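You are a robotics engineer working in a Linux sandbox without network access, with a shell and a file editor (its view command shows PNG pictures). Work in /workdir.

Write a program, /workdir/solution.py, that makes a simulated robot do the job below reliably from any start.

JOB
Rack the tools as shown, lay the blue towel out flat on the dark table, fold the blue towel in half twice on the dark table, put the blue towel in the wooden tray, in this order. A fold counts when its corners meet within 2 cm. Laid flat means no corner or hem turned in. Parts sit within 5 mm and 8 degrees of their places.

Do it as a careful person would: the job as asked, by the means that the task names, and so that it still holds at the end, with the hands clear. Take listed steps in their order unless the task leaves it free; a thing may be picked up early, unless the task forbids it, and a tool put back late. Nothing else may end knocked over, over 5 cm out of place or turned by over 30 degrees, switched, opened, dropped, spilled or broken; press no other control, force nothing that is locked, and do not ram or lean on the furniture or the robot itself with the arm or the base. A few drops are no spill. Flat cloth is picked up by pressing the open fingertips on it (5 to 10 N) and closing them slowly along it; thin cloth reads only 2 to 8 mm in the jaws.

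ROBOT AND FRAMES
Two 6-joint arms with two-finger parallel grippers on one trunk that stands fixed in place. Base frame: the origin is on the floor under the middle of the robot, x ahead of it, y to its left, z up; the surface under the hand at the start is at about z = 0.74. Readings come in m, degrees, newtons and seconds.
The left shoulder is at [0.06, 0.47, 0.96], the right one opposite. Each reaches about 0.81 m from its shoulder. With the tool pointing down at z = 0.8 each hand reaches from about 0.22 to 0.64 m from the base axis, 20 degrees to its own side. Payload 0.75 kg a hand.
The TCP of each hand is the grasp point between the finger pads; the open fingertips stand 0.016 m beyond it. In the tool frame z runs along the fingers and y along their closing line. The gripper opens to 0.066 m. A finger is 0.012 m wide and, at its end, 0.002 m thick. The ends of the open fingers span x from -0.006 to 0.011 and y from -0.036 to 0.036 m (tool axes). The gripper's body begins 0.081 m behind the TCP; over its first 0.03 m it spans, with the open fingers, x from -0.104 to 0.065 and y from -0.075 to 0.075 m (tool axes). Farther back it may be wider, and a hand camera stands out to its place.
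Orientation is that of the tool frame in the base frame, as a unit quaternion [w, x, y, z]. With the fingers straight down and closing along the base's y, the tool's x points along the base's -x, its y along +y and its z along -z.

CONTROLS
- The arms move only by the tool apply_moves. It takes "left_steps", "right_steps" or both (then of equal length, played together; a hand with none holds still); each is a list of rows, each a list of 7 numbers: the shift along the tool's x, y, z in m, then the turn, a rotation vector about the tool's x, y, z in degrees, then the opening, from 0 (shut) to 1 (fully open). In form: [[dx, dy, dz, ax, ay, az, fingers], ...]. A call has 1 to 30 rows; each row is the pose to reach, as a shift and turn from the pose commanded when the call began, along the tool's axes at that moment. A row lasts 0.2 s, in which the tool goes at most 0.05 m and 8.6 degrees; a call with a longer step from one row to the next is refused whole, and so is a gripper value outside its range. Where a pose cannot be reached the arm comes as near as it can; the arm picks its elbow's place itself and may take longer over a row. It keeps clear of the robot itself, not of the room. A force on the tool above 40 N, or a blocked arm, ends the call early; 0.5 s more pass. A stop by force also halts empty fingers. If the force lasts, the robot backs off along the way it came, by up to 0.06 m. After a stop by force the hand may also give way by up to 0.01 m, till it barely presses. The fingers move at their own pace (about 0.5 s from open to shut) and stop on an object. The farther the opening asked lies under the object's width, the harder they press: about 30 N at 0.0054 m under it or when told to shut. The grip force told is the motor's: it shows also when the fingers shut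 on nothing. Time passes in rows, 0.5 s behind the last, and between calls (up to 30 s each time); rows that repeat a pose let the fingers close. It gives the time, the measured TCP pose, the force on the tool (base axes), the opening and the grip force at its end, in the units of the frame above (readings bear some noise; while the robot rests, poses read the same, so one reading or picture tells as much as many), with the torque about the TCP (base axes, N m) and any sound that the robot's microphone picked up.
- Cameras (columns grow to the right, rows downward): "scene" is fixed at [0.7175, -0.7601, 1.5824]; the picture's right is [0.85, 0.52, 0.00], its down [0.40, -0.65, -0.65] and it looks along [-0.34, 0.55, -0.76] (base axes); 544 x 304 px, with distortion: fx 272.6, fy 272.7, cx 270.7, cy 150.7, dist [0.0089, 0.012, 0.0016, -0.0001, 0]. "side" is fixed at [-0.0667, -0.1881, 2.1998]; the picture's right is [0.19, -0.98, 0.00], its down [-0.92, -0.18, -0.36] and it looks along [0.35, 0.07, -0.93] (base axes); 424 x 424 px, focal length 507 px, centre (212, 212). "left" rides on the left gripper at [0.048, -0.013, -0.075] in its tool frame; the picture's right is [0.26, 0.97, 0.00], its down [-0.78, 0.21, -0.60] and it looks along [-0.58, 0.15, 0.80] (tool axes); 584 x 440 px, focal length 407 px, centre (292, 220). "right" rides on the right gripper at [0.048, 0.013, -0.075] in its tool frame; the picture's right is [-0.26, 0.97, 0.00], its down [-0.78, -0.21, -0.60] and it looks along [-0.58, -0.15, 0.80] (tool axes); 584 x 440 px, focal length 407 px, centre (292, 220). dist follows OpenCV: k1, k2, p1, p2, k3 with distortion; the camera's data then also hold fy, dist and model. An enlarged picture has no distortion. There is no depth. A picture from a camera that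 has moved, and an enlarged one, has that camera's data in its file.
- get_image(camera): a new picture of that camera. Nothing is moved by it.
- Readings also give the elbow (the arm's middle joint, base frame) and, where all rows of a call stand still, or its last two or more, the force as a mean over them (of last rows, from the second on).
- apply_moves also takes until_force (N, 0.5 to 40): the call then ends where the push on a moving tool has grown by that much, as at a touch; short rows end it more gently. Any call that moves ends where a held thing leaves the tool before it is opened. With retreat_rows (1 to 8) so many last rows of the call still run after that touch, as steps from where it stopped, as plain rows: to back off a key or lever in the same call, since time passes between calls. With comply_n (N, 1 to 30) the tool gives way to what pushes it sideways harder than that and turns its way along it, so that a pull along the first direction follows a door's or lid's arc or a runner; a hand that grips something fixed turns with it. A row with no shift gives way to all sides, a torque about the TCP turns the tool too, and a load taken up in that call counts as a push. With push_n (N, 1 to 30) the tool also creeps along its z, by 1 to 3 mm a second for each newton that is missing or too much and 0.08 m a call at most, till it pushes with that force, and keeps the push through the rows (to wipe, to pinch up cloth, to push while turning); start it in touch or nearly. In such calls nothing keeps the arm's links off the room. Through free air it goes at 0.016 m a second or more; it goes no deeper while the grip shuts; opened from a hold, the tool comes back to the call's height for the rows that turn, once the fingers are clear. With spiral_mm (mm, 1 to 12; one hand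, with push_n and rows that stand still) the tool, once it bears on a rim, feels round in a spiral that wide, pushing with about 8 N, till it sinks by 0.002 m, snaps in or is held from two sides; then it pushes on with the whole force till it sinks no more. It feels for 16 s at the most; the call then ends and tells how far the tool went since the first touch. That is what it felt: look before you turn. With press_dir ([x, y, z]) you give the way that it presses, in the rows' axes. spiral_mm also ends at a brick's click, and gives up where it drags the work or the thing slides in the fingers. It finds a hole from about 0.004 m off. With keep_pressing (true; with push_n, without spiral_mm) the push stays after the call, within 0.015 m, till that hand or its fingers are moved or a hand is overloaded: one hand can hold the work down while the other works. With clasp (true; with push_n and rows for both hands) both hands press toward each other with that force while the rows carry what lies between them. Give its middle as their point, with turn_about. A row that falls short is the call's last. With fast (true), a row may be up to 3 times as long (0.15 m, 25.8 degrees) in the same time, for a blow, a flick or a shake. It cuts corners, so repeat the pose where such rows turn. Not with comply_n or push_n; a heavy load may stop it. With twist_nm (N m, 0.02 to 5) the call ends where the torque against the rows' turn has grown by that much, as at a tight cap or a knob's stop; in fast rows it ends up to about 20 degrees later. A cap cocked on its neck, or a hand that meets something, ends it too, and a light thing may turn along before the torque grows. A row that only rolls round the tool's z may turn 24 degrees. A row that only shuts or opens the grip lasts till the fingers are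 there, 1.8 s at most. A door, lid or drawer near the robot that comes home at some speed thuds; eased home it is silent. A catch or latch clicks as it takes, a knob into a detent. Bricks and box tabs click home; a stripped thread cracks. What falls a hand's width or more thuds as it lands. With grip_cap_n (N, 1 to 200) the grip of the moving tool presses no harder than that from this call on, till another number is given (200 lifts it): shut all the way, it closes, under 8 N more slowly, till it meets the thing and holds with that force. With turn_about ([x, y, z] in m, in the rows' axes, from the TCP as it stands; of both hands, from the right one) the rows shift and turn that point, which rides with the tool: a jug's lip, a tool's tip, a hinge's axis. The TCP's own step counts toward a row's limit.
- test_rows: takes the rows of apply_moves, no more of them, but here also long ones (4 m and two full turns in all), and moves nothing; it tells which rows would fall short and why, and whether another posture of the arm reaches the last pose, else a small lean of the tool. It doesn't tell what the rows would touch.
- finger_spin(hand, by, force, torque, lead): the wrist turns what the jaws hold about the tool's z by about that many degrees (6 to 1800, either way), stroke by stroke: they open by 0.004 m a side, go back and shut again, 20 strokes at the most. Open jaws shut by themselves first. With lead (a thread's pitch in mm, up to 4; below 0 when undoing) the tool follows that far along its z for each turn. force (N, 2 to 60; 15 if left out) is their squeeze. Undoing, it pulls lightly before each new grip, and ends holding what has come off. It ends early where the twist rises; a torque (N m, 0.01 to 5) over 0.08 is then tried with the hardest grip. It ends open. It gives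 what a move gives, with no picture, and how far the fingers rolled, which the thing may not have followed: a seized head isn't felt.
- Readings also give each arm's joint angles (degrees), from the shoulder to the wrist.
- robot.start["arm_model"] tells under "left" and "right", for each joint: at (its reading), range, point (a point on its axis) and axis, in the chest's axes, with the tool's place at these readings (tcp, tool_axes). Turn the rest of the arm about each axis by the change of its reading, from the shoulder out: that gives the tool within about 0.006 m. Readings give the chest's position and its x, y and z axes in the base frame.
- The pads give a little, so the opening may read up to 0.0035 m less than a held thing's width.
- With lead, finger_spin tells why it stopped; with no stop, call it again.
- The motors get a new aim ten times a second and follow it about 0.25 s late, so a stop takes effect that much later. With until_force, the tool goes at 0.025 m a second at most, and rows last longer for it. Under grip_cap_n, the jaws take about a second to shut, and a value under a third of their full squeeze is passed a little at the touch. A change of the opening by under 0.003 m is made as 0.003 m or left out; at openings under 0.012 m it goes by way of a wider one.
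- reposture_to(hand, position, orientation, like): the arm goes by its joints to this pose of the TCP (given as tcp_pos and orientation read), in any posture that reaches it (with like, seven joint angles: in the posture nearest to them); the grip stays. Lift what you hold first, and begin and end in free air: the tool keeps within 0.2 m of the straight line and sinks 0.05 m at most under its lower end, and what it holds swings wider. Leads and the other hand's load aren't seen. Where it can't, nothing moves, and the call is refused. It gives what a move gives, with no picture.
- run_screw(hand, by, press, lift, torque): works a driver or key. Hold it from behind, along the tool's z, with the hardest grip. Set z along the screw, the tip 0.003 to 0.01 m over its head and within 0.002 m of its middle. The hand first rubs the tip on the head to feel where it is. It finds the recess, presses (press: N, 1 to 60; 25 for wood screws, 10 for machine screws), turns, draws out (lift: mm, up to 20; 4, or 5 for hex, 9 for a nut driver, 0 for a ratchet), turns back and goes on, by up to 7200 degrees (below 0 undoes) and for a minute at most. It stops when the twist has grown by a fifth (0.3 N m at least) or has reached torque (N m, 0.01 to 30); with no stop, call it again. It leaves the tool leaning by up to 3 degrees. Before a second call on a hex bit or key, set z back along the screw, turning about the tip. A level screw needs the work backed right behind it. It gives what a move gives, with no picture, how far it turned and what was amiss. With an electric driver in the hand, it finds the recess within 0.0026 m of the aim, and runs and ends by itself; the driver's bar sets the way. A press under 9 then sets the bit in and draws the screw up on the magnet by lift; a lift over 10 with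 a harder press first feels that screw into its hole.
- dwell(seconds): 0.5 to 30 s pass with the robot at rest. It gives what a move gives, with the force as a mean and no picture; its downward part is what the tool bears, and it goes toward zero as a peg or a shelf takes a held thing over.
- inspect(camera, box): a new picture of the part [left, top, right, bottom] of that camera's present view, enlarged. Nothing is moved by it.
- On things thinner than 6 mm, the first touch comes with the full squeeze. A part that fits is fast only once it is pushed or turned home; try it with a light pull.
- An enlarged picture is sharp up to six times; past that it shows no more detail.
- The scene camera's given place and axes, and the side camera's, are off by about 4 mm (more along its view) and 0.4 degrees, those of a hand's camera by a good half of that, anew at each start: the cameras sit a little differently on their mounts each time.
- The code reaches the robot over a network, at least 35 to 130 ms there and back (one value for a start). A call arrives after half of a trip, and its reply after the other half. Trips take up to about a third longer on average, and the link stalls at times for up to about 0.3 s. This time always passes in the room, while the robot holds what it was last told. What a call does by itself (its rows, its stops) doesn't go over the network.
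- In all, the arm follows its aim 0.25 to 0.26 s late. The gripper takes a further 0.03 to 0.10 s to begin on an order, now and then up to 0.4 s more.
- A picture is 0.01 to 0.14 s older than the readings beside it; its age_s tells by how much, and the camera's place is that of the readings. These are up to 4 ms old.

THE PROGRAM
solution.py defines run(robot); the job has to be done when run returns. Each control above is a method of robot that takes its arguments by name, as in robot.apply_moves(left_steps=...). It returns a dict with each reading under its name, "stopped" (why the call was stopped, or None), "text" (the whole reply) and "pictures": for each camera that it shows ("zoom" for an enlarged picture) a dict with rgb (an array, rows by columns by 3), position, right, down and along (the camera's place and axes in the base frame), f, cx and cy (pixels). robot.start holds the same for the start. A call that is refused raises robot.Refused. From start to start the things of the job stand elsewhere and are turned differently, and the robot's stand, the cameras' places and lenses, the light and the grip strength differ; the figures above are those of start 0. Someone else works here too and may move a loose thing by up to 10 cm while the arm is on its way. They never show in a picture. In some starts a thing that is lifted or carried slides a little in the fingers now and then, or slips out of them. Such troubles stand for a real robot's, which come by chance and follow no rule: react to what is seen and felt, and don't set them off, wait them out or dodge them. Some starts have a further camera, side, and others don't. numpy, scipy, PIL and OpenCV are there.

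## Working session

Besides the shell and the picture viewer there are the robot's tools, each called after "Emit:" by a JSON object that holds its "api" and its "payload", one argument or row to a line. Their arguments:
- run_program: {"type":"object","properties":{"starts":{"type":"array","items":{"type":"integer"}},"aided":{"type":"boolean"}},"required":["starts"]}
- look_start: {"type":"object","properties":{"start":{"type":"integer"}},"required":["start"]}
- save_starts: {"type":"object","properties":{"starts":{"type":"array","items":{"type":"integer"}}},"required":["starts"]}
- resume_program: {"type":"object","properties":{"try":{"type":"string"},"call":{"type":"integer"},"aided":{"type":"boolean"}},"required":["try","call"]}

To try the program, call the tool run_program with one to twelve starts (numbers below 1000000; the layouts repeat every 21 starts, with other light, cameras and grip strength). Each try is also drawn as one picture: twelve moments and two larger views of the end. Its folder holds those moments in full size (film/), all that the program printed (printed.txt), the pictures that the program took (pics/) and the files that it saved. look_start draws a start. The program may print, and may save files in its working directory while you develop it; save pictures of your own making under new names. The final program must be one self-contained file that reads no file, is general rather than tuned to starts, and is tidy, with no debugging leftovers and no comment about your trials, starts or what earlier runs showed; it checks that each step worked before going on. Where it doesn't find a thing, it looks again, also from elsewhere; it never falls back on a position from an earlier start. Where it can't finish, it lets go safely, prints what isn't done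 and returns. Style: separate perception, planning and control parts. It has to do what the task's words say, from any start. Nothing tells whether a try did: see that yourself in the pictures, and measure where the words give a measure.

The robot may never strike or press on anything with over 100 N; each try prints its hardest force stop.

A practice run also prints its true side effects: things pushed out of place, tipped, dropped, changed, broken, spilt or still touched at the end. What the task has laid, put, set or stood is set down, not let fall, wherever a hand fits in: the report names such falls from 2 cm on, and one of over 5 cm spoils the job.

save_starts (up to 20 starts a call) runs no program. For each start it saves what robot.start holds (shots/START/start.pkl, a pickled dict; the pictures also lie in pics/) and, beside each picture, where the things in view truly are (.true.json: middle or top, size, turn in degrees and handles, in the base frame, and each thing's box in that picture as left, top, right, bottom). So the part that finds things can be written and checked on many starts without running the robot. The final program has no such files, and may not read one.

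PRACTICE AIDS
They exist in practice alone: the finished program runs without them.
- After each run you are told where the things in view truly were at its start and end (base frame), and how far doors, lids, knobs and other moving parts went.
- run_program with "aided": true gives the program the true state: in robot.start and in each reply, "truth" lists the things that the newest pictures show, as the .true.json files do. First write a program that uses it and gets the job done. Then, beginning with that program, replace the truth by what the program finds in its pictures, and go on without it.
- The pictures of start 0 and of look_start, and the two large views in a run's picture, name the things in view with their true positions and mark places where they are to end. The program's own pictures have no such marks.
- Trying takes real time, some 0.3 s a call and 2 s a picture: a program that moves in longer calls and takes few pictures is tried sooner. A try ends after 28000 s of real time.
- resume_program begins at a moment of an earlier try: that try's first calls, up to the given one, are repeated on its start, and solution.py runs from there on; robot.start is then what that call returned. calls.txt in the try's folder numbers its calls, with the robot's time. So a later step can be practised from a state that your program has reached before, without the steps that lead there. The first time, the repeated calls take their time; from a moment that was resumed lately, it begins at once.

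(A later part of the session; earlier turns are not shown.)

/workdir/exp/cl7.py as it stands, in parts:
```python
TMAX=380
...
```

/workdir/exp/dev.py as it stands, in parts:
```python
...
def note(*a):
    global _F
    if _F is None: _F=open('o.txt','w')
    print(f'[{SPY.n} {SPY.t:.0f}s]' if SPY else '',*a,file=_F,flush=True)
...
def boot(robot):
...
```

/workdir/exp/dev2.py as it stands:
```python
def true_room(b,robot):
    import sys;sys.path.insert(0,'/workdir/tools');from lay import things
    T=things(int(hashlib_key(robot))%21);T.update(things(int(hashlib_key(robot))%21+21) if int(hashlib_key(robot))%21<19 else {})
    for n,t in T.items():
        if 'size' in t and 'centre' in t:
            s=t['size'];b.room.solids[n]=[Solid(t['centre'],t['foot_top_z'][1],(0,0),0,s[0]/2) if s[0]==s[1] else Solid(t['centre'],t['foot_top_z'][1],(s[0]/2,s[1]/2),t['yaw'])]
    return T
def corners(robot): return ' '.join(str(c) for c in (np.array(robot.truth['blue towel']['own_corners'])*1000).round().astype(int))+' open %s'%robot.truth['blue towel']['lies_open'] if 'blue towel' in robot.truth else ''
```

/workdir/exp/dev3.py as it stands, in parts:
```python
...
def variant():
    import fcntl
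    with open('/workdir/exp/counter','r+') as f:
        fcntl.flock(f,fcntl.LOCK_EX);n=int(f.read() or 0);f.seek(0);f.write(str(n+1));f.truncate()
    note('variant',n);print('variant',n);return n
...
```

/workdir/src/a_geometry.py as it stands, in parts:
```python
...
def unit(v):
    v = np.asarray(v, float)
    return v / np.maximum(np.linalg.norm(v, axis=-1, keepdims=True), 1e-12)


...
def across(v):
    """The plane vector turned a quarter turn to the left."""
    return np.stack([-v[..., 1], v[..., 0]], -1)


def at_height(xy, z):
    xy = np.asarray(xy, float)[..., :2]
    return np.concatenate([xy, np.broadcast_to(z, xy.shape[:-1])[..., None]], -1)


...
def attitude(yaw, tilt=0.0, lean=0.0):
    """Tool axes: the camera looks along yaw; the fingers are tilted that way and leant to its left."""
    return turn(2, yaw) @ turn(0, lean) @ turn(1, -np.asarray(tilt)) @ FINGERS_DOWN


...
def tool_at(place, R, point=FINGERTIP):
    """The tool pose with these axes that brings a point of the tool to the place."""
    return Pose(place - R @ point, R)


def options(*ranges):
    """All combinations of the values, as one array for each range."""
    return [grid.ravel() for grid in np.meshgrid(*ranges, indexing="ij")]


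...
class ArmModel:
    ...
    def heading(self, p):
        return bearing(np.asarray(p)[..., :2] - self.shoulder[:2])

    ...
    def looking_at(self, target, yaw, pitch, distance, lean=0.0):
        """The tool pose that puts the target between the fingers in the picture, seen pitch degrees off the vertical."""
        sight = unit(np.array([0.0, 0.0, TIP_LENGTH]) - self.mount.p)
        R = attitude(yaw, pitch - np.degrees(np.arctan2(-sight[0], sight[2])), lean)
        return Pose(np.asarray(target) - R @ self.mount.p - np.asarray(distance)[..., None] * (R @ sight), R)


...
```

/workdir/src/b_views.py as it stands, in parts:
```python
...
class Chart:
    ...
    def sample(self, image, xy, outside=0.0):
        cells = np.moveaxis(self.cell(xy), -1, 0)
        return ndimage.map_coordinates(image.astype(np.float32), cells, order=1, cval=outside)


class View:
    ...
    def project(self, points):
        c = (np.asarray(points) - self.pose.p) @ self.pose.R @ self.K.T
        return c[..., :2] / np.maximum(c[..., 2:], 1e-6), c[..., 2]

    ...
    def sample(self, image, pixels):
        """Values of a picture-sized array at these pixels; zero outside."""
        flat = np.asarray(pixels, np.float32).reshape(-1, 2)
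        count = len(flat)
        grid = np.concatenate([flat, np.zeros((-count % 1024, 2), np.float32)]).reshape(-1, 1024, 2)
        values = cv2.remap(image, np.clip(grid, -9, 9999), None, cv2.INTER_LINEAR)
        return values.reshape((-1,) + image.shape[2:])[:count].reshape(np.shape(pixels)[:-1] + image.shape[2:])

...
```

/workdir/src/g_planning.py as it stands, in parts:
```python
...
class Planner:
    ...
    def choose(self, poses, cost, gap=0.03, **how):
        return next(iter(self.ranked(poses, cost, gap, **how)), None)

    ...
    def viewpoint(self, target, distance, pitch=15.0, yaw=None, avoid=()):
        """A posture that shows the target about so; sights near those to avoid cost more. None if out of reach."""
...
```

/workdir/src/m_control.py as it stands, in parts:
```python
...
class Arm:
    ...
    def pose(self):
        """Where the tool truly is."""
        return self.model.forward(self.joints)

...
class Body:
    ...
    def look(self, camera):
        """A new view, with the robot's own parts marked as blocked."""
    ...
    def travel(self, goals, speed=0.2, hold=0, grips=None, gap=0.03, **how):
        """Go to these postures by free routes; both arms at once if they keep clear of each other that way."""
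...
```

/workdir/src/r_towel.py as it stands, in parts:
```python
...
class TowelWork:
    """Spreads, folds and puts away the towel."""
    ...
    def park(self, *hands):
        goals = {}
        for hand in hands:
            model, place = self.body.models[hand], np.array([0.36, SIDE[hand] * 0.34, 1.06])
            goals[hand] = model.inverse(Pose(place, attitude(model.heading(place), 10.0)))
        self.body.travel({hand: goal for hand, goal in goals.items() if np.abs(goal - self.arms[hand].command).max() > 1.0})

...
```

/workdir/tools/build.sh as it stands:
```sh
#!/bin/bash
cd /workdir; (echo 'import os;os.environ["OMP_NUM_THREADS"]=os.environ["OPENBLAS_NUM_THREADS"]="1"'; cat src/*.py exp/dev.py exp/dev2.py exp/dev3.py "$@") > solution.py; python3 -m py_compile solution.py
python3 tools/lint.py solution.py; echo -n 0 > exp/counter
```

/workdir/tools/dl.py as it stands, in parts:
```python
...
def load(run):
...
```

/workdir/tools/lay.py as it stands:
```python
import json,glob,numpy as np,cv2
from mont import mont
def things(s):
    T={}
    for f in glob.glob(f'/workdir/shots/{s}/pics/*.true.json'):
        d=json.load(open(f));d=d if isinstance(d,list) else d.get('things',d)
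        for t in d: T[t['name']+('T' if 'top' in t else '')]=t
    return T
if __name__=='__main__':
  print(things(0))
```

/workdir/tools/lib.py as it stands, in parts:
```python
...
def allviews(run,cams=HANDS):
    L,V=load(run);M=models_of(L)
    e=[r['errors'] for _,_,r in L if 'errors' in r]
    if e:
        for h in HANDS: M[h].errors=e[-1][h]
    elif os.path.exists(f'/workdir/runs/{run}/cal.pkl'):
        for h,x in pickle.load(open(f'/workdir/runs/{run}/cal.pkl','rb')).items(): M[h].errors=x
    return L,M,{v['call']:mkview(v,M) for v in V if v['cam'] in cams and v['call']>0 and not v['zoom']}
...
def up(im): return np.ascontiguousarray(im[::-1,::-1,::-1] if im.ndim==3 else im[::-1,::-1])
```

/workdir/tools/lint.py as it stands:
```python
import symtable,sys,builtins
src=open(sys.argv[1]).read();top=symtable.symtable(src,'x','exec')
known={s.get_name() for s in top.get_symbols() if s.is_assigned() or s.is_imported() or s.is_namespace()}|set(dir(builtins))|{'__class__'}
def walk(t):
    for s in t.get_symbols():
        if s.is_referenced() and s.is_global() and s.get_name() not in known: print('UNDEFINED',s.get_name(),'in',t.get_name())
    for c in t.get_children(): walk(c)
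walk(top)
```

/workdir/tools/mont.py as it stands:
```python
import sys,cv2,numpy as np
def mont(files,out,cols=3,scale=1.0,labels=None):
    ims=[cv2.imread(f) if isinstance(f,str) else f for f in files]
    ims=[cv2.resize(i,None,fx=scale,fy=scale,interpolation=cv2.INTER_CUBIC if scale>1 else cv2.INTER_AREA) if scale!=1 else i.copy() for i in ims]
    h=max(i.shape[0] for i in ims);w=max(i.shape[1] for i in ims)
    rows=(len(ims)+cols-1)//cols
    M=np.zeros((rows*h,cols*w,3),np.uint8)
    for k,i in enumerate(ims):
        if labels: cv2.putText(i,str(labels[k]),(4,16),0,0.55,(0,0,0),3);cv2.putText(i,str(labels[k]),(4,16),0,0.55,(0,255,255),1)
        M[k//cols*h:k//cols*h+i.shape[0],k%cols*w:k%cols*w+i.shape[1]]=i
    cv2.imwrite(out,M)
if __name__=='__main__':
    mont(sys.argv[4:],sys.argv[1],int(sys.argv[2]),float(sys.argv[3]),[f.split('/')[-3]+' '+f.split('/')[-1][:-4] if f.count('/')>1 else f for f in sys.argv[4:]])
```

View /workdir/view/a.png

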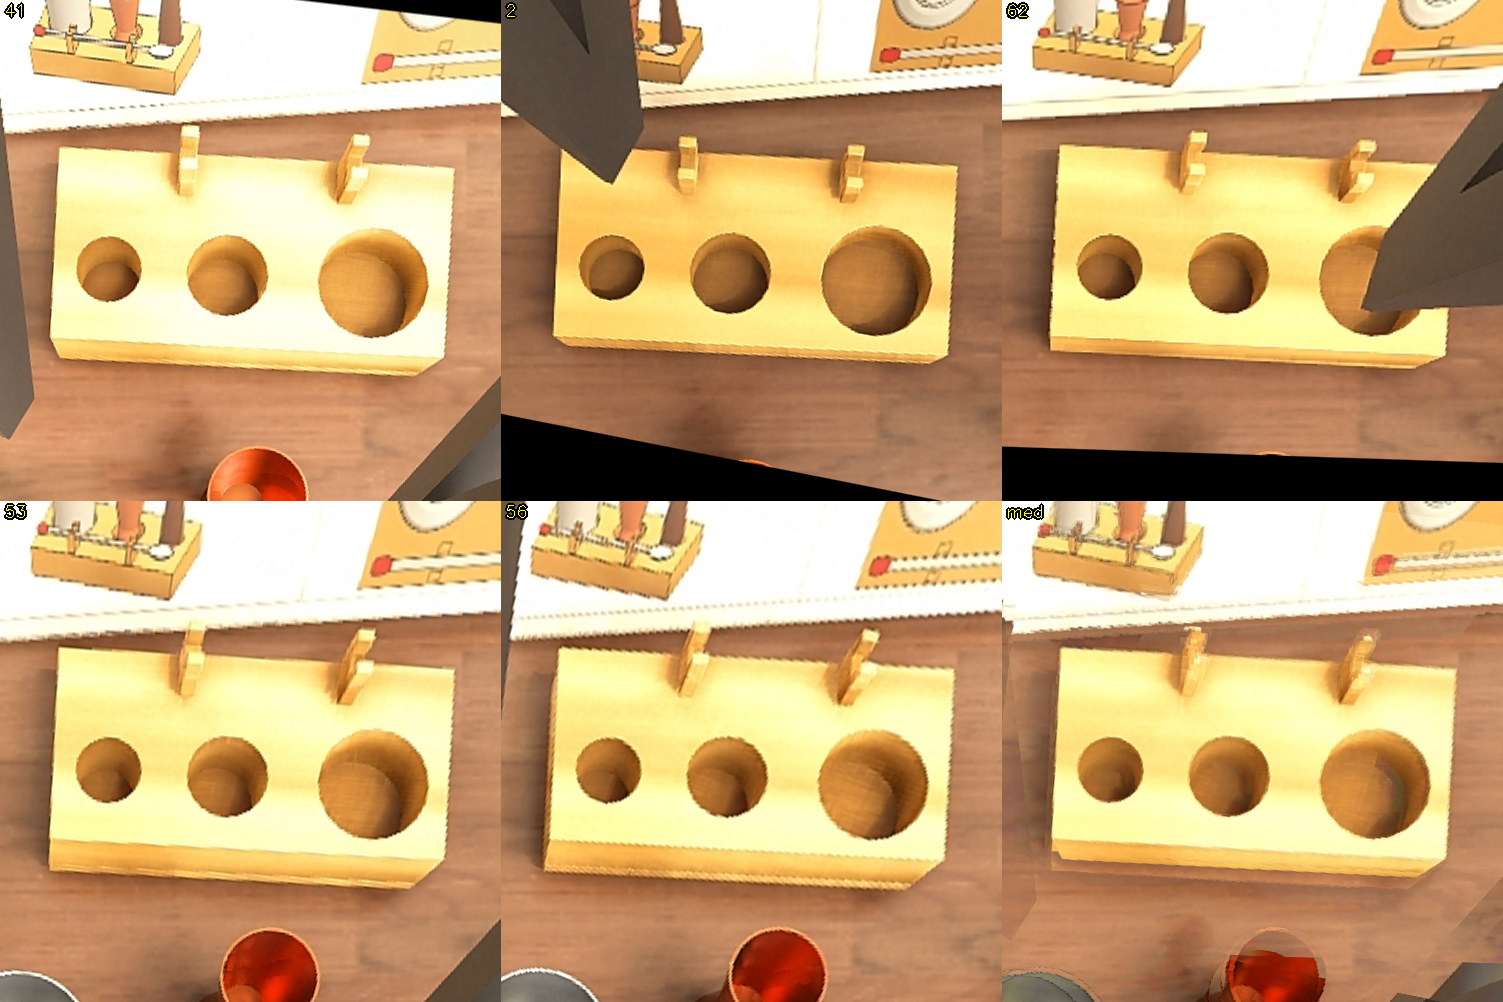

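```bash
cd /workdir && df -h . | tail -1 && du -sh runs && cat > exp/t1.py <<'E'
SURVEY_ALWAYS=True;TMAX=150
def main(robot):
    b,views=boot(robot);T=true_room(b,robot);v=variant();b.look('scene')
    if 'side' in b.fixed_cameras: b.look('side')
    W=TowelWork(b,None);W.park('right');pl=b.planners['left']
    g=b.planners['right'].viewpoint(np.array(T['wooden tray']['centre']),.35,10.)
    if g is not None: b.travel({'right':g},hold=2);b.look('right');W.park('right')
    for n in ('small shaker','strainer top','shaker cap','copper jigger','walnut muddler','short bar spoon','tool stand'):
        c=np.array(T[n]['centre']);top=T[n]['foot_top_z'][1];big=n in('short bar spoon','tool stand')
        try:
            if v%4==0:
                h=pl.model.heading(c);ya,pi,di=options(h+np.arange(-150,151,10),np.arange(50,90,5),[.13,.16,.2,.24]);di=di+.05*big
                f=pl.choose(pl.model.looking_at(c,ya,pi,di),(90-pi)/10+di*10,gap=.015,opening=.066)
                g=f and f.posture
            else: g=pl.viewpoint(at_height(c,(top+c[2])/2),.24 if big else .2,15.+10*(v%3))
            if g is None: note('no view',n);continue
            b.travel({'left':g},hold=2,gap=.02);V=b.look('left');note('view',n)
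            if v%4==0:
                p,d=V.project(c);r=407*max(T[n]['size'])*.65/d
                robot.inspect(camera='left',box=[int(max(p[0]-r,0)),int(max(p[1]-r,0)),int(min(p[0]+r,584)),int(min(p[1]+r,440))])
            if not big:
                h=pl.model.heading(c);ya,ti=options(h+np.arange(-150,151,10),np.arange(-40,41,10))
                f=pl.choose(tool_at(at_height(c,top+.03),attitude(ya,ti)),abs(ti)/20+abs(ya-h)/100,gap=.015,opening=.066)
                if f: b.travel({'left':f.posture},hold=2,gap=.02);b.look('left');note('hover',n)
        except Trouble as e: note(n,e)
E
tools/build.sh exp/t1.py; cat tools/dl.py
```

```text
/dev/vda        252G  4.0G   78G   5% /
2.1G	runs
import pickle,cv2,numpy as np,sys,glob
from scipy.spatial.transform import Rotation as Ro
sys.path.insert(0,'/workdir/tools')
from mont import mont
np.set_printoptions(precision=4,suppress=True,linewidth=170)
def q2R(q): return Ro.from_quat([q[1],q[2],q[3],q[0]]).as_matrix()
def load(run):
    import os
    if os.path.exists(f'/workdir/runs/{run}/log.pkl'): L=pickle.load(open(f'/workdir/runs/{run}/log.pkl','rb'))
    else:
        L=[];f=open(f'/workdir/runs/{run}/log.stream','rb')
        try:
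            while True: L.append(pickle.load(f))
        except (EOFError,pickle.UnpicklingError): pass
    views=[];last=None
    for i,(n,k,r) in enumerate(L):
        if 'left_tcp_pos' in r: last=r
        for c,p in r['pictures'].items():
            v=dict(p);v['rgb']=cv2.imdecode(p['rgb'],1);v['cam']=k.get('camera',c);v['zoom']=c=='zoom';v['call']=i;v['read']=last;v['truth']=r.get('truth')
            v['R']=np.array([p['right'],p['down'],p['along']]).T
            u,_,w=np.linalg.svd(v['R']);v['R']=u@w
            views.append(v)
    return L,views
def bgr(v): return v['rgb'][:,:,::-1].copy()
```

Emit:
{"api": "run_program", "payload": {
  "starts": [0,1,2,3,4,5,6,7,8,9,10,11],
  "aided": true
}}

```text
start 0: the program ran to its end; ended at 86 s after 58 calls; force stops 0; side effects: none; picture: runs/033_start0/film.png
truly, at the start (base frame, m): tool stand middle [0.554, 0.269, 0.766], turned 87.0 degrees; small shaker middle [0.391, 0.386, 0.789], turned 84.0 degrees; copper jigger middle [0.427, 0.275, 0.776], turned -155.0 degrees; walnut muddler middle [0.436, 0.089, 0.816], turned 58.0 degrees; short bar spoon middle [0.296, 0.269, 0.757], turned -87.0 degrees; strainer top middle [0.337, 0.116, 0.764], turned -5.0 degrees; shaker cap middle [0.588, 0.047, 0.751], turned -72.0 degrees; blue towel middle [0.646, -0.452, 0.76], its own corners [[0.686, -0.499, 0.745], [0.738, -0.41, 0.745], [0.731, -0.408, 0.767], [0.584, -0.558, 0.741]], 22% lying open; dark table top [0.63, -0.1, 0.74], turned -90.0 degrees; wooden tray top [0.37, -0.467, 0.746], turned -88.0 degrees; spoon rest middle [0.296, 0.274, 0.748], turned -87.0 degrees; wooden tray middle [0.37, -0.467, 0.755], turned -88.0 degrees
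truly, at the end (base frame, m): tool stand middle [0.554, 0.269, 0.766], turned 87.0 degrees; small shaker middle [0.391, 0.386, 0.789], turned 84.0 degrees; copper jigger middle [0.427, 0.275, 0.776], turned -155.0 degrees; walnut muddler middle [0.436, 0.089, 0.816], turned 58.0 degrees; short bar spoon middle [0.296, 0.269, 0.757], turned -87.0 degrees; strainer top middle [0.337, 0.116, 0.764], turned -5.0 degrees; shaker cap middle [0.588, 0.047, 0.751], turned -72.0 degrees; blue towel middle [0.646, -0.452, 0.76], its own corners [[0.686, -0.499, 0.745], [0.738, -0.41, 0.745], [0.731, -0.408, 0.767], [0.584, -0.558, 0.741]], 22% lying open; dark table top [0.63, -0.1, 0.74], turned -90.0 degrees; wooden tray top [0.37, -0.467, 0.746], turned -88.0 degrees; leaflet middle [0.742, 0.242, 0.873], turned -87.0 degrees; spoon rest middle [0.296, 0.274, 0.748], turned -87.0 degrees; wooden tray middle [0.37, -0.467, 0.755], turned -88.0 degrees
variant 0
wall 136 cpu 8

start 1: the program ran to its end; ended at 94 s after 62 calls; force stops 0; side effects: none; picture: runs/033_start1/film.png
truly, at the start (base frame, m): tool stand middle [0.597, 0.238, 0.766], turned -95.0 degrees; small shaker middle [0.542, 0.439, 0.789], turned 4.0 degrees; copper jigger middle [0.417, 0.097, 0.776], turned 162.0 degrees; walnut muddler middle [0.329, 0.444, 0.816], turned 22.0 degrees; short bar spoon middle [0.408, 0.368, 0.757], turned -69.0 degrees; strainer top middle [0.471, 0.565, 0.764], turned 148.0 degrees; shaker cap middle [0.344, 0.166, 0.751], turned -66.0 degrees; blue towel middle [0.663, -0.336, 0.762], its own corners [[0.661, -0.399, 0.741], [0.769, -0.374, 0.741], [0.738, -0.318, 0.799], [0.545, -0.372, 0.741]], 21% lying open; dark table top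 [0.63, 0.0, 0.74], turned -90.0 degrees; wooden tray top [0.383, -0.363, 0.746], turned -92.0 degrees; wooden tray middle [0.383, -0.363, 0.755], turned -92.0 degrees; spoon rest middle [0.406, 0.372, 0.748], turned -69.0 degrees
truly, at the end (base frame, m): tool stand middle [0.597, 0.238, 0.766], turned -95.0 degrees; small shaker middle [0.542, 0.439, 0.789], turned 4.0 degrees; copper jigger middle [0.417, 0.097, 0.776], turned 162.0 degrees; walnut muddler middle [0.329, 0.444, 0.816], turned 22.0 degrees; short bar spoon middle [0.408, 0.368, 0.757], turned -69.0 degrees; strainer top middle [0.471, 0.565, 0.764], turned 148.0 degrees; shaker cap middle [0.344, 0.166, 0.751], turned -66.0 degrees; blue towel middle [0.663, -0.336, 0.762], its own corners [[0.661, -0.399, 0.741], [0.769, -0.374, 0.741], [0.738, -0.318, 0.799], [0.545, -0.372, 0.741]], 21% lying open; dark table top [0.63, 0.0, 0.74], turned -90.0 degrees; wooden tray top [0.383, -0.363, 0.746], turned -92.0 degrees; spoon rest middle [0.406, 0.372, 0.748], turned -69.0 degrees; wooden tray middle [0.383, -0.363, 0.755], turned -92.0 degrees; leaflet middle [0.824, 0.369, 0.873], turned -101.0 degrees
variant 4
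wall 146 cpu 8

start 2: the program ran to its end; ended at 65 s after 51 calls; force stops 0; side effects: none; picture: runs/033_start2/film.png
truly, at the start (base frame, m): tool stand middle [0.589, 0.249, 0.766], turned -113.0 degrees; small shaker middle [0.44, 0.304, 0.789], turned 135.0 degrees; copper jigger middle [0.466, 0.459, 0.776], turned -173.0 degrees; walnut muddler middle [0.35, 0.191, 0.816], turned -20.0 degrees; short bar spoon middle [0.299, 0.247, 0.757], turned -93.0 degrees; strainer top middle [0.508, 0.047, 0.764], turned 6.0 degrees; shaker cap middle [0.437, 0.157, 0.751], turned 110.0 degrees; blue towel middle [0.65, -0.391, 0.762], its own corners [[0.666, -0.456, 0.746], [0.742, -0.375, 0.741], [0.663, -0.345, 0.794], [0.563, -0.472, 0.741]], 20% lying open; dark table top [0.63, -0.1, 0.74], turned -90.0 degrees; wooden tray top [0.381, -0.457, 0.746], turned -86.0 degrees; spoon rest middle [0.299, 0.252, 0.748], turned -93.0 degrees; wooden tray middle [0.381, -0.457, 0.755], turned -86.0 degrees
truly, at the end (base frame, m): tool stand middle [0.589, 0.249, 0.766], turned -113.0 degrees; small shaker middle [0.44, 0.304, 0.789], turned 135.0 degrees; copper jigger middle [0.466, 0.459, 0.776], turned -173.0 degrees; walnut muddler middle [0.35, 0.191, 0.816], turned -20.0 degrees; short bar spoon middle [0.299, 0.247, 0.757], turned -93.0 degrees; strainer top middle [0.508, 0.047, 0.764], turned 6.0 degrees; shaker cap middle [0.437, 0.157, 0.751], turned 110.0 degrees; blue towel middle [0.65, -0.391, 0.762], its own corners [[0.666, -0.456, 0.746], [0.742, -0.375, 0.741], [0.663, -0.345, 0.794], [0.563, -0.472, 0.741]], 20% lying open; dark table top [0.63, -0.1, 0.74], turned -90.0 degrees; wooden tray top [0.381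, -0.457, 0.746], turned -86.0 degrees; spoon rest middle [0.299, 0.252, 0.748], turned -93.0 degrees; wooden tray middle [0.381, -0.457, 0.755], turned -86.0 degrees; leaflet middle [0.844, 0.204, 0.873], turned -90.0 degrees
variant 2
wall 117 cpu 8

start 3: the program ran to its end; ended at 71 s after 51 calls; force stops 0; side effects: none; picture: runs/033_start3/film.png
truly, at the start (base frame, m): tool stand middle [0.592, 0.385, 0.766], turned 63.0 degrees; small shaker middle [0.447, 0.499, 0.789], turned -90.0 degrees; copper jigger middle [0.331, 0.458, 0.776], turned 70.0 degrees; walnut muddler middle [0.49, 0.093, 0.816], turned -84.0 degrees; short bar spoon middle [0.294, 0.304, 0.757], turned -95.0 degrees; strainer top middle [0.418, 0.227, 0.764], turned -158.0 degrees; shaker cap middle [0.595, 0.125, 0.751], turned -136.0 degrees; blue towel middle [0.661, -0.282, 0.76], its own corners [[0.667, -0.359, 0.741], [0.762, -0.33, 0.741], [0.739, -0.266, 0.749], [0.557, -0.324, 0.741]], 20% lying open; dark table top [0.63, 0.0, 0.74], turned -90.0 degrees; wooden tray top [0.368, -0.265, 0.746], turned -91.0 degrees; wooden tray middle [0.368, -0.265, 0.755], turned -91.0 degrees
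truly, at the end (base frame, m): tool stand middle [0.592, 0.385, 0.766], turned 63.0 degrees; small shaker middle [0.447, 0.499, 0.789], turned -90.0 degrees; copper jigger middle [0.331, 0.458, 0.776], turned 70.0 degrees; walnut muddler middle [0.49, 0.093, 0.816], turned -84.0 degrees; short bar spoon middle [0.294, 0.304, 0.757], turned -95.0 degrees; strainer top middle [0.418, 0.227, 0.764], turned -158.0 degrees; shaker cap middle [0.595, 0.125, 0.751], turned -136.0 degrees; blue towel middle [0.661, -0.282, 0.76], its own corners [[0.667, -0.359, 0.741], [0.762, -0.33, 0.741], [0.739, -0.266, 0.749], [0.557, -0.324, 0.741]], 20% lying open; dark table top [0.63, 0.0, 0.74], turned -90.0 degrees; wooden tray top [0.368, -0.265, 0.746], turned -91.0 degrees; spoon rest middle [0.295, 0.309, 0.748], turned -95.0 degrees; wooden tray middle [0.368, -0.265, 0.755], turned -91.0 degrees; leaflet middle [0.829, 0.329, 0.873], turned -91.0 degrees
variant 5
wall 119 cpu 8

start 4: the program ran to its end; ended at 59 s after 51 calls; force stops 0; side effects: none; picture: runs/033_start4/film.png
truly, at the start (base frame, m): tool stand middle [0.583, 0.441, 0.766], turned 70.0 degrees; small shaker middle [0.453, 0.499, 0.789], turned -90.0 degrees; copper jigger middle [0.37, 0.49, 0.776], turned -103.0 degrees; walnut muddler middle [0.312, 0.558, 0.816], turned -27.0 degrees; short bar spoon middle [0.292, 0.31, 0.757], turned -90.0 degrees; strainer top middle [0.447, 0.381, 0.764], turned 92.0 degrees; shaker cap middle [0.551, 0.163, 0.751], turned 43.0 degrees; blue towel middle [0.629, -0.228, 0.762], its own corners [[0.642, -0.298, 0.748], [0.732, -0.254, 0.741], [0.711, -0.175, 0.741], [0.541, -0.28, 0.741]], 20% lying open; dark table top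 [0.63, 0.05, 0.74], turned -90.0 degrees; wooden tray top [0.367, -0.27, 0.746], turned -90.0 degrees; spoon rest middle [0.292, 0.315, 0.748], turned -90.0 degrees; wooden tray middle [0.367, -0.27, 0.755], turned -90.0 degrees
truly, at the end (base frame, m): tool stand middle [0.583, 0.441, 0.766], turned 70.0 degrees; small shaker middle [0.453, 0.499, 0.789], turned -90.0 degrees; copper jigger middle [0.37, 0.49, 0.776], turned -103.0 degrees; walnut muddler middle [0.312, 0.558, 0.816], turned -27.0 degrees; short bar spoon middle [0.292, 0.31, 0.757], turned -90.0 degrees; strainer top middle [0.447, 0.381, 0.764], turned 92.0 degrees; shaker cap middle [0.551, 0.163, 0.751], turned 43.0 degrees; blue towel middle [0.629, -0.228, 0.762], its own corners [[0.642, -0.298, 0.748], [0.732, -0.254, 0.741], [0.711, -0.175, 0.741], [0.541, -0.28, 0.741]], 20% lying open; dark table top [0.63, 0.05, 0.74], turned -90.0 degrees; wooden tray top [0.367, -0.27, 0.746], turned -90.0 degrees; leaflet middle [0.851, 0.39, 0.873], turned -84.0 degrees; wooden tray middle [0.367, -0.27, 0.755], turned -90.0 degrees; spoon rest middle [0.292, 0.315, 0.748], turned -90.0 degrees
variant 6
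wall 92 cpu 7

start 5: the program ran to its end; ended at 64 s after 51 calls; force stops 0; side effects: none; picture: runs/033_start5/film.png
truly, at the start (base frame, m): tool stand middle [0.597, 0.318, 0.766], turned -91.0 degrees; small shaker middle [0.485, 0.576, 0.789], turned 4.0 degrees; copper jigger middle [0.478, 0.213, 0.776], turned 84.0 degrees; walnut muddler middle [0.361, 0.4, 0.816], turned -65.0 degrees; short bar spoon middle [0.304, 0.413, 0.757], turned -87.0 degrees; strainer top middle [0.469, 0.411, 0.764], turned 60.0 degrees; shaker cap middle [0.407, 0.491, 0.751], turned 174.0 degrees; blue towel middle [0.644, -0.284, 0.76], its own corners [[0.679, -0.314, 0.741], [0.74, -0.245, 0.741], [0.662, -0.233, 0.786], [0.547, -0.405, 0.742]], 23% lying open; dark table top [0.63, 0.0, 0.74], turned -90.0 degrees; wooden tray top [0.386, -0.382, 0.746], turned -87.0 degrees; spoon rest middle [0.304, 0.418, 0.748], turned -87.0 degrees
truly, at the end (base frame, m): tool stand middle [0.597, 0.318, 0.766], turned -91.0 degrees; small shaker middle [0.485, 0.576, 0.789], turned 4.0 degrees; copper jigger middle [0.478, 0.213, 0.776], turned 84.0 degrees; walnut muddler middle [0.361, 0.4, 0.816], turned -65.0 degrees; short bar spoon middle [0.304, 0.413, 0.757], turned -87.0 degrees; strainer top middle [0.469, 0.411, 0.764], turned 60.0 degrees; shaker cap middle [0.407, 0.491, 0.751], turned 174.0 degrees; blue towel middle [0.644, -0.284, 0.76], its own corners [[0.679, -0.314, 0.741], [0.74, -0.245, 0.741], [0.662, -0.233, 0.786], [0.547, -0.405, 0.742]], 23% lying open; dark table top [0.63, 0.0, 0.74], turned -90.0 degrees; wooden tray top [0.386, -0.382, 0.746], turned -87.0 degrees; leaflet middle [0.831, 0.361, 0.873],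 turned -87.0 degrees; wooden tray middle [0.386, -0.382, 0.755], turned -87.0 degrees; spoon rest middle [0.304, 0.418, 0.748], turned -87.0 degrees
variant 3
wall 111 cpu 8

start 6: the program ran to its end; ended at 61 s after 51 calls; force stops 0; side effects: none; picture: runs/033_start6/film.png
truly, at the start (base frame, m): tool stand middle [0.548, 0.449, 0.766], turned -37.0 degrees; small shaker middle [0.34, 0.134, 0.789], turned 9.0 degrees; copper jigger middle [0.376, 0.296, 0.776], turned -117.0 degrees; walnut muddler middle [0.578, 0.233, 0.816], turned -9.0 degrees; short bar spoon middle [0.293, 0.348, 0.757], turned -83.0 degrees; strainer top middle [0.378, 0.486, 0.764], turned 89.0 degrees; shaker cap middle [0.497, 0.305, 0.751], turned 70.0 degrees; blue towel middle [0.646, -0.291, 0.761], its own corners [[0.653, -0.365, 0.742], [0.754, -0.325, 0.741], [0.73, -0.298, 0.756], [0.537, -0.333, 0.741]], 20% lying open; dark table top [0.63, 0.0, 0.74], turned -90.0 degrees; wooden tray top [0.381, -0.311, 0.746], turned -94.0 degrees; spoon rest middle [0.293, 0.353, 0.748], turned -83.0 degrees; wooden tray middle [0.381, -0.311, 0.755], turned -94.0 degrees
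truly, at the end (base frame, m): tool stand middle [0.548, 0.449, 0.766], turned -37.0 degrees; small shaker middle [0.34, 0.134, 0.789], turned 9.0 degrees; copper jigger middle [0.376, 0.296, 0.776], turned -117.0 degrees; walnut muddler middle [0.578, 0.233, 0.816], turned -9.0 degrees; short bar spoon middle [0.293, 0.348, 0.757], turned -83.0 degrees; strainer top middle [0.378, 0.486, 0.764], turned 89.0 degrees; shaker cap middle [0.497, 0.305, 0.751], turned 70.0 degrees; blue towel middle [0.646, -0.291, 0.761], its own corners [[0.653, -0.365, 0.742], [0.754, -0.325, 0.741], [0.73, -0.298, 0.756], [0.537, -0.333, 0.741]], 20% lying open; dark table top [0.63, 0.0, 0.74], turned -90.0 degrees; wooden tray top [0.381, -0.311, 0.746], turned -94.0 degrees; spoon rest middle [0.293, 0.353, 0.748], turned -83.0 degrees; wooden tray middle [0.381, -0.311, 0.755], turned -94.0 degrees; leaflet middle [0.804, 0.252, 0.873], turned -88.0 degrees
variant 1
wall 108 cpu 8

start 7: the program ran to its end; ended at 61 s after 51 calls; force stops 0; side effects: none; picture: runs/033_start7/film.png
truly, at the start (base frame, m): tool stand middle [0.589, 0.232, 0.766], turned 106.0 degrees; small shaker middle [0.436, 0.151, 0.789], turned -167.0 degrees; copper jigger middle [0.566, 0.514, 0.776], turned 152.0 degrees; walnut muddler middle [0.513, 0.417, 0.816], turned 57.0 degrees; short bar spoon middle [0.293, 0.318, 0.757], turned -91.0 degrees; strainer top middle [0.452, 0.247, 0.764], turned -67.0 degrees; shaker cap middle [0.357, 0.331, 0.751], turned 112.0 degrees; blue towel middle [0.653, -0.302, 0.76], its own corners [[0.707, -0.349, 0.742], [0.746, -0.25, 0.752], [0.662, -0.241, 0.781], [0.595, -0.405, 0.741]], 19% lying open; dark table top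 [0.63, 0.0, 0.74], turned -90.0 degrees; wooden tray top [0.38, -0.399, 0.746], turned -94.0 degrees; wooden tray middle [0.38, -0.399, 0.755], turned -94.0 degrees
truly, at the end (base frame, m): tool stand middle [0.589, 0.232, 0.766], turned 106.0 degrees; small shaker middle [0.436, 0.151, 0.789], turned -167.0 degrees; copper jigger middle [0.566, 0.514, 0.776], turned 152.0 degrees; walnut muddler middle [0.513, 0.417, 0.816], turned 57.0 degrees; short bar spoon middle [0.293, 0.318, 0.757], turned -91.0 degrees; strainer top middle [0.452, 0.247, 0.764], turned -67.0 degrees; shaker cap middle [0.357, 0.331, 0.751], turned 112.0 degrees; blue towel middle [0.653, -0.302, 0.76], its own corners [[0.707, -0.349, 0.742], [0.746, -0.25, 0.752], [0.662, -0.241, 0.781], [0.595, -0.405, 0.741]], 19% lying open; dark table top [0.63, 0.0, 0.74], turned -90.0 degrees; wooden tray top [0.38, -0.399, 0.746], turned -94.0 degrees; spoon rest middle [0.293, 0.323, 0.748], turned -91.0 degrees; wooden tray middle [0.38, -0.399, 0.755], turned -94.0 degrees; leaflet middle [0.857, 0.196, 0.873], turned -96.0 degrees
variant 7
wall 97 cpu 8

start 8: the program ran to its end; ended at 59 s after 51 calls; force stops 0; side effects: none; picture: runs/033_start8/film.png
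truly, at the start (base frame, m): tool stand middle [0.573, 0.449, 0.766], turned -131.0 degrees; small shaker middle [0.384, 0.411, 0.789], turned 2.0 degrees; copper jigger middle [0.453, 0.283, 0.776], turned -82.0 degrees; walnut muddler middle [0.438, 0.063, 0.816], turned -98.0 degrees; short bar spoon middle [0.29, 0.284, 0.757], turned -87.0 degrees; strainer top middle [0.522, 0.154, 0.764], turned -88.0 degrees; shaker cap middle [0.647, 0.135, 0.751], turned 115.0 degrees; blue towel middle [0.624, -0.3, 0.757], its own corners [[0.633, -0.351, 0.741], [0.745, -0.325, 0.748], [0.681, -0.332, 0.785], [0.526, -0.334, 0.741]], 25% lying open; dark table top [0.63, 0.0, 0.74], turned -90.0 degrees; wooden tray top [0.385, -0.335, 0.746], turned -87.0 degrees; spoon rest middle [0.29, 0.289, 0.748], turned -87.0 degrees; wooden tray middle [0.385, -0.335, 0.755], turned -87.0 degrees
truly, at the end (base frame, m): tool stand middle [0.573, 0.449, 0.766], turned -131.0 degrees; small shaker middle [0.384, 0.411, 0.789], turned 2.0 degrees; copper jigger middle [0.453, 0.283, 0.776], turned -82.0 degrees; walnut muddler middle [0.438, 0.063, 0.816], turned -98.0 degrees; short bar spoon middle [0.29, 0.284, 0.757], turned -87.0 degrees; strainer top middle [0.522, 0.154, 0.764], turned -88.0 degrees; shaker cap middle [0.647, 0.135, 0.751], turned 115.0 degrees; blue towel middle [0.624, -0.3, 0.757], its own corners [[0.633, -0.351, 0.741], [0.745, -0.325, 0.748], [0.681, -0.332, 0.785], [0.526, -0.334, 0.741]], 25% lying open; dark table top [0.63, 0.0, 0.74], turned -90.0 degrees; wooden tray top [0.385, -0.335, 0.746], turned -87.0 degrees; leaflet middle [0.83, 0.352, 0.873], turned -81.0 degrees; wooden tray middle [0.385, -0.335, 0.755], turned -87.0 degrees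; spoon rest middle [0.29, 0.289, 0.748], turned -87.0 degrees
variant 9
wall 97 cpu 7

start 9: the program ran to its end; ended at 64 s after 51 calls; force stops 0; side effects: none; picture: runs/033_start9/film.png
truly, at the start (base frame, m): tool stand middle [0.594, 0.215, 0.766], turned -107.0 degrees; small shaker middle [0.544, 0.421, 0.789], turned 145.0 degrees; copper jigger middle [0.365, 0.193, 0.776], turned 9.0 degrees; walnut muddler middle [0.461, 0.314, 0.816], turned -104.0 degrees; short bar spoon middle [0.296, 0.205, 0.757], turned -82.0 degrees; strainer top middle [0.457, 0.226, 0.764], turned -102.0 degrees; shaker cap middle [0.336, -0.023, 0.751], turned 153.0 degrees; blue towel middle [0.634, -0.429, 0.76], its own corners [[0.648, -0.495, 0.742], [0.737, -0.445, 0.741], [0.675, -0.381, 0.802], [0.505, -0.492, 0.741]], 22% lying open; dark table top [0.63, -0.1, 0.74], turned -90.0 degrees; wooden tray top [0.381, -0.477, 0.746], turned -86.0 degrees; wooden tray middle [0.381, -0.477, 0.755], turned -86.0 degrees; spoon rest middle [0.295, 0.209, 0.748], turned -82.0 degrees
truly, at the end (base frame, m): tool stand middle [0.594, 0.215, 0.766], turned -107.0 degrees; small shaker middle [0.544, 0.421, 0.789], turned 145.0 degrees; copper jigger middle [0.365, 0.193, 0.776], turned 9.0 degrees; walnut muddler middle [0.461, 0.314, 0.816], turned -104.0 degrees; short bar spoon middle [0.296, 0.205, 0.757], turned -82.0 degrees; strainer top middle [0.457, 0.226, 0.764], turned -102.0 degrees; shaker cap middle [0.336, -0.023, 0.751], turned 153.0 degrees; blue towel middle [0.634, -0.429, 0.76], its own corners [[0.648, -0.495, 0.742], [0.737, -0.445, 0.741], [0.675, -0.381, 0.802], [0.505, -0.492, 0.741]], 22% lying open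; dark table top [0.63, -0.1, 0.74], turned -90.0 degrees; wooden tray top [0.381, -0.477, 0.746], turned -86.0 degrees; leaflet middle [0.843, 0.16, 0.873], turned -97.0 degrees; wooden tray middle [0.381, -0.477, 0.755], turned -86.0 degrees
variant 11
wall 102 cpu 7

start 10: the program ran to its end; ended at 59 s after 51 calls; force stops 0; side effects: none; picture: runs/033_start10/film.png
truly, at the start (base frame, m): tool stand middle [0.623, 0.328, 0.766], turned -84.0 degrees; small shaker middle [0.381, 0.454, 0.789], turned -131.0 degrees; copper jigger middle [0.357, 0.267, 0.776], turned -167.0 degrees; walnut muddler middle [0.514, 0.402, 0.816], turned 175.0 degrees; short bar spoon middle [0.286, 0.393, 0.757], turned -85.0 degrees; strainer top middle [0.451, 0.272, 0.764], turned 170.0 degrees; shaker cap middle [0.464, 0.034, 0.751], turned 94.0 degrees; blue towel middle [0.646, -0.351, 0.759], its own corners [[0.679, -0.382, 0.741], [0.741, -0.304, 0.754], [0.738, -0.364, 0.768], [0.593, -0.451, 0.741]], 22% lying open; dark table top [0.63, 0.0, 0.74], turned -90.0 degrees; wooden tray top [0.384, -0.348, 0.746], turned -92.0 degrees; wooden tray middle [0.384, -0.348, 0.755], turned -92.0 degrees; spoon rest middle [0.285, 0.397, 0.748], turned -85.0 degrees
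truly, at the end (base frame, m): tool stand middle [0.623, 0.328, 0.766], turned -84.0 degrees; small shaker middle [0.381, 0.454, 0.789], turned -131.0 degrees; copper jigger middle [0.357, 0.267, 0.776], turned -167.0 degrees; walnut muddler middle [0.514, 0.402, 0.816], turned 175.0 degrees; short bar spoon middle [0.286, 0.393, 0.757], turned -85.0 degrees; strainer top middle [0.451, 0.272, 0.764], turned 170.0 degrees; shaker cap middle [0.464, 0.034, 0.751], turned 94.0 degrees; blue towel middle [0.646, -0.351, 0.759], its own corners [[0.679, -0.382, 0.741], [0.741, -0.304, 0.754], [0.738, -0.364, 0.768], [0.593, -0.451, 0.741]], 22% lying open; dark table top [0.63, 0.0, 0.74], turned -90.0 degrees; wooden tray top [0.384, -0.348, 0.746], turned -92.0 degrees; leaflet middle [0.829, 0.253, 0.873], turned -87.0 degrees; wooden tray middle [0.384, -0.348, 0.755], turned -92.0 degrees; spoon rest middle [0.285, 0.397, 0.748], turned -85.0 degrees
variant 10
wall 99 cpu 8

start 11: the program ran to its end; ended at 93 s after 60 calls; force stops 0; side effects: none; picture: runs/033_start11/film.png
truly, at the start (base frame, m): tool stand middle [0.63, 0.256, 0.766], turned -86.0 degrees; small shaker middle [0.442, 0.313, 0.789], turned -179.0 degrees; copper jigger middle [0.428, 0.407, 0.776], turned 2.0 degrees; walnut muddler middle [0.371, 0.3, 0.816], turned -21.0 degrees; short bar spoon middle [0.306, 0.135, 0.757], turned -79.0 degrees; strainer top middle [0.561, 0.088, 0.764], turned -101.0 degrees; shaker cap middle [0.399, -0.039, 0.751], turned -79.0 degrees; blue towel middle [0.638, -0.424, 0.759], its own corners [[0.643, -0.479, 0.746], [0.736, -0.419, 0.742], [0.699, -0.394, 0.811], [0.582, -0.48, 0.741]], 21% lying open; dark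 table top [0.63, -0.1, 0.74], turned -90.0 degrees; wooden tray top [0.382, -0.433, 0.746], turned -91.0 degrees; spoon rest middle [0.305, 0.14, 0.748], turned -79.0 degrees; wooden tray middle [0.382, -0.433, 0.755], turned -91.0 degrees
truly, at the end (base frame, m): tool stand middle [0.63, 0.256, 0.766], turned -86.0 degrees; small shaker middle [0.442, 0.313, 0.789], turned -179.0 degrees; copper jigger middle [0.428, 0.407, 0.776], turned 2.0 degrees; walnut muddler middle [0.371, 0.3, 0.816], turned -21.0 degrees; short bar spoon middle [0.306, 0.135, 0.757], turned -79.0 degrees; strainer top middle [0.561, 0.088, 0.764], turned -101.0 degrees; shaker cap middle [0.399, -0.039, 0.751], turned -79.0 degrees; blue towel middle [0.638, -0.424, 0.759], its own corners [[0.643, -0.479, 0.746], [0.736, -0.419, 0.742], [0.699, -0.394, 0.811], [0.582, -0.48, 0.741]], 21% lying open; dark table top [0.63, -0.1, 0.74], turned -90.0 degrees; wooden tray top [0.382, -0.433, 0.746], turned -91.0 degrees; leaflet middle [0.831, 0.234, 0.873], turned -82.0 degrees; wooden tray middle [0.382, -0.433, 0.755], turned -91.0 degrees; spoon rest middle [0.305, 0.14, 0.748], turned -79.0 degrees
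variant 8
wall 135 cpu 8
```

```bash
cd /workdir/tools && cat > zv.py <<'E'
from lib import *
ims=[];lab=[]
for run in sys.argv[1:]:
    L,V=load(run)
    for v in V:
        if v['zoom']:
            im=up(v['rgb']);s=300/max(im.shape[:2]);im=cv2.resize(im,None,fx=s,fy=s,interpolation=cv2.INTER_AREA);o=np.zeros((300,300,3),np.uint8);o[:im.shape[0],:im.shape[1]]=im;ims.append(o);lab.append(run[9:]+':%d'%v['call'])
mont(ims,'/workdir/view/a.png',6,1,lab)
E
python3 zv.py 033_start0 033_start1 033_start11
```

```text
(no output)
```

View /workdir/view/a.png

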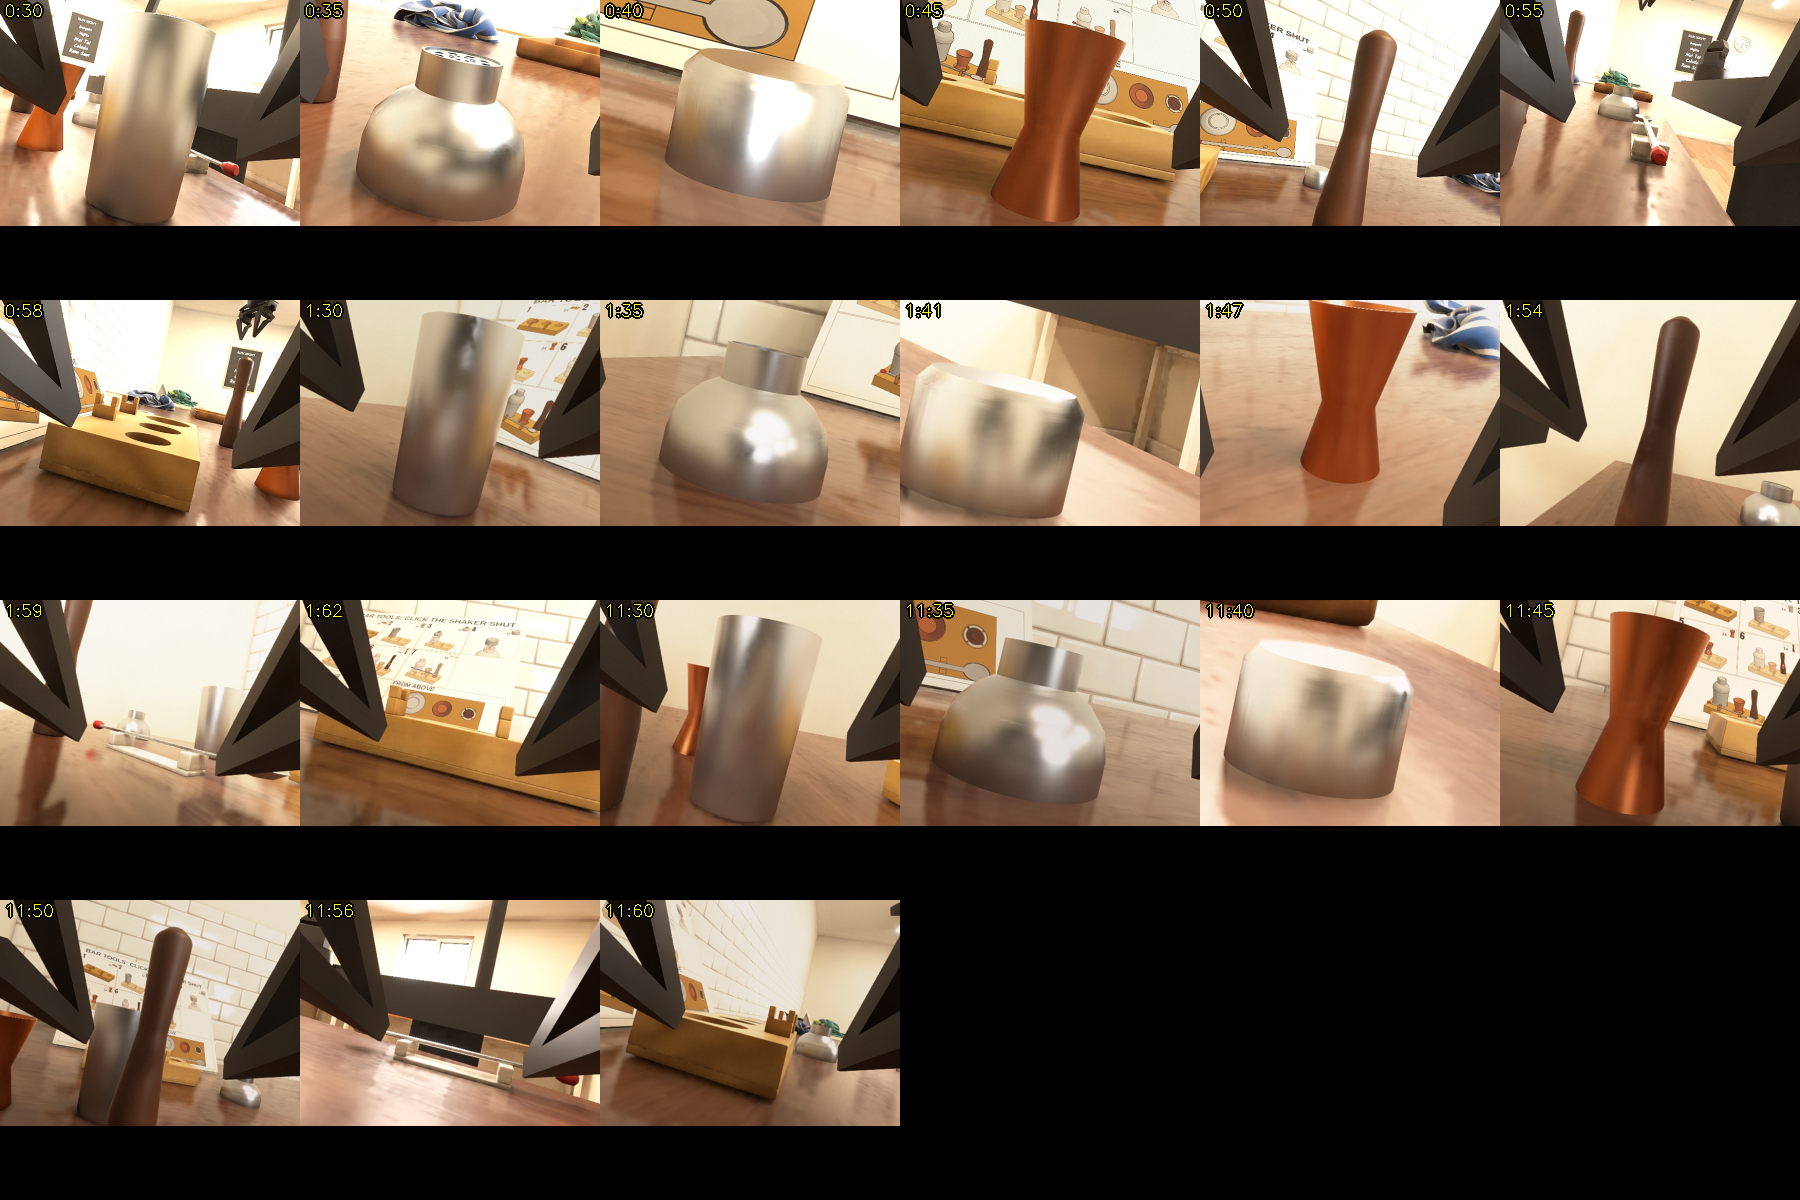

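```bash
cd /workdir/tools && cat > pf.py <<'E'
from lib import *
from lay import things
PROF={'small shaker':[(.0235,0),(.030,.098)],'strainer top':[(.0325,0),(.0325,.008),(.029,.020),(.022,.030),(.015,.034),(.015,.048)],'shaker cap':[(.018,0),(.018,.020),(.0155,.023)],
'copper jigger':[(.018,0),(.0115,.028),(.022,.073)],'walnut muddler':[(.015,0),(.015,.02),(.0095,.085),(.012,.14),(.008,.15)]}
def plane(v,c,u,w,h,step=.0002):
    s,z=np.meshgrid(np.arange(-w,w,step),np.arange(h,-.008,-step));P=at_height(c+s[...,None]*u,.74+z);im=v.sample(v.rgb,v.project(P)[0])[:,:,::-1].copy()
    f=lambda s,z:(int((s+w)/step),int((h-z)/step))
    for z in np.arange(0,h,.01): 
        for s in np.arange(-int(w*100),int(w*100)+1)*.01: cv2.drawMarker(im,f(s,z),(0,160,0) if s else (0,0,255),cv2.MARKER_CROSS,5,1)
    return im,f
if __name__=='__main__':
  ims=[]
  for a in sys.argv[1:]:
    run,call,name=a.split(':');L,M,V=allviews('033_start'+run);T=things(int(run));v=V[int(call)];name=[n for n in PROF if name in n][0]
    c=np.array(T[name]['centre'][:2]);u=across(unit(v.pose.p[:2]-c));im,f=plane(v,c,u,.04,T[name]['size'][2]+.01,.0002)
    ims.append(im)
  H=max(i.shape[0] for i in ims);cv2.imwrite('/workdir/view/a.png',np.hstack([np.vstack([np.zeros((H-i.shape[0],i.shape[1],3),np.uint8),i]) for i in ims]))
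E
python3 pf.py 11:29:small 11:34:strainer 11:44:jigger 1:53:muddler
```

```text
(no output)
```

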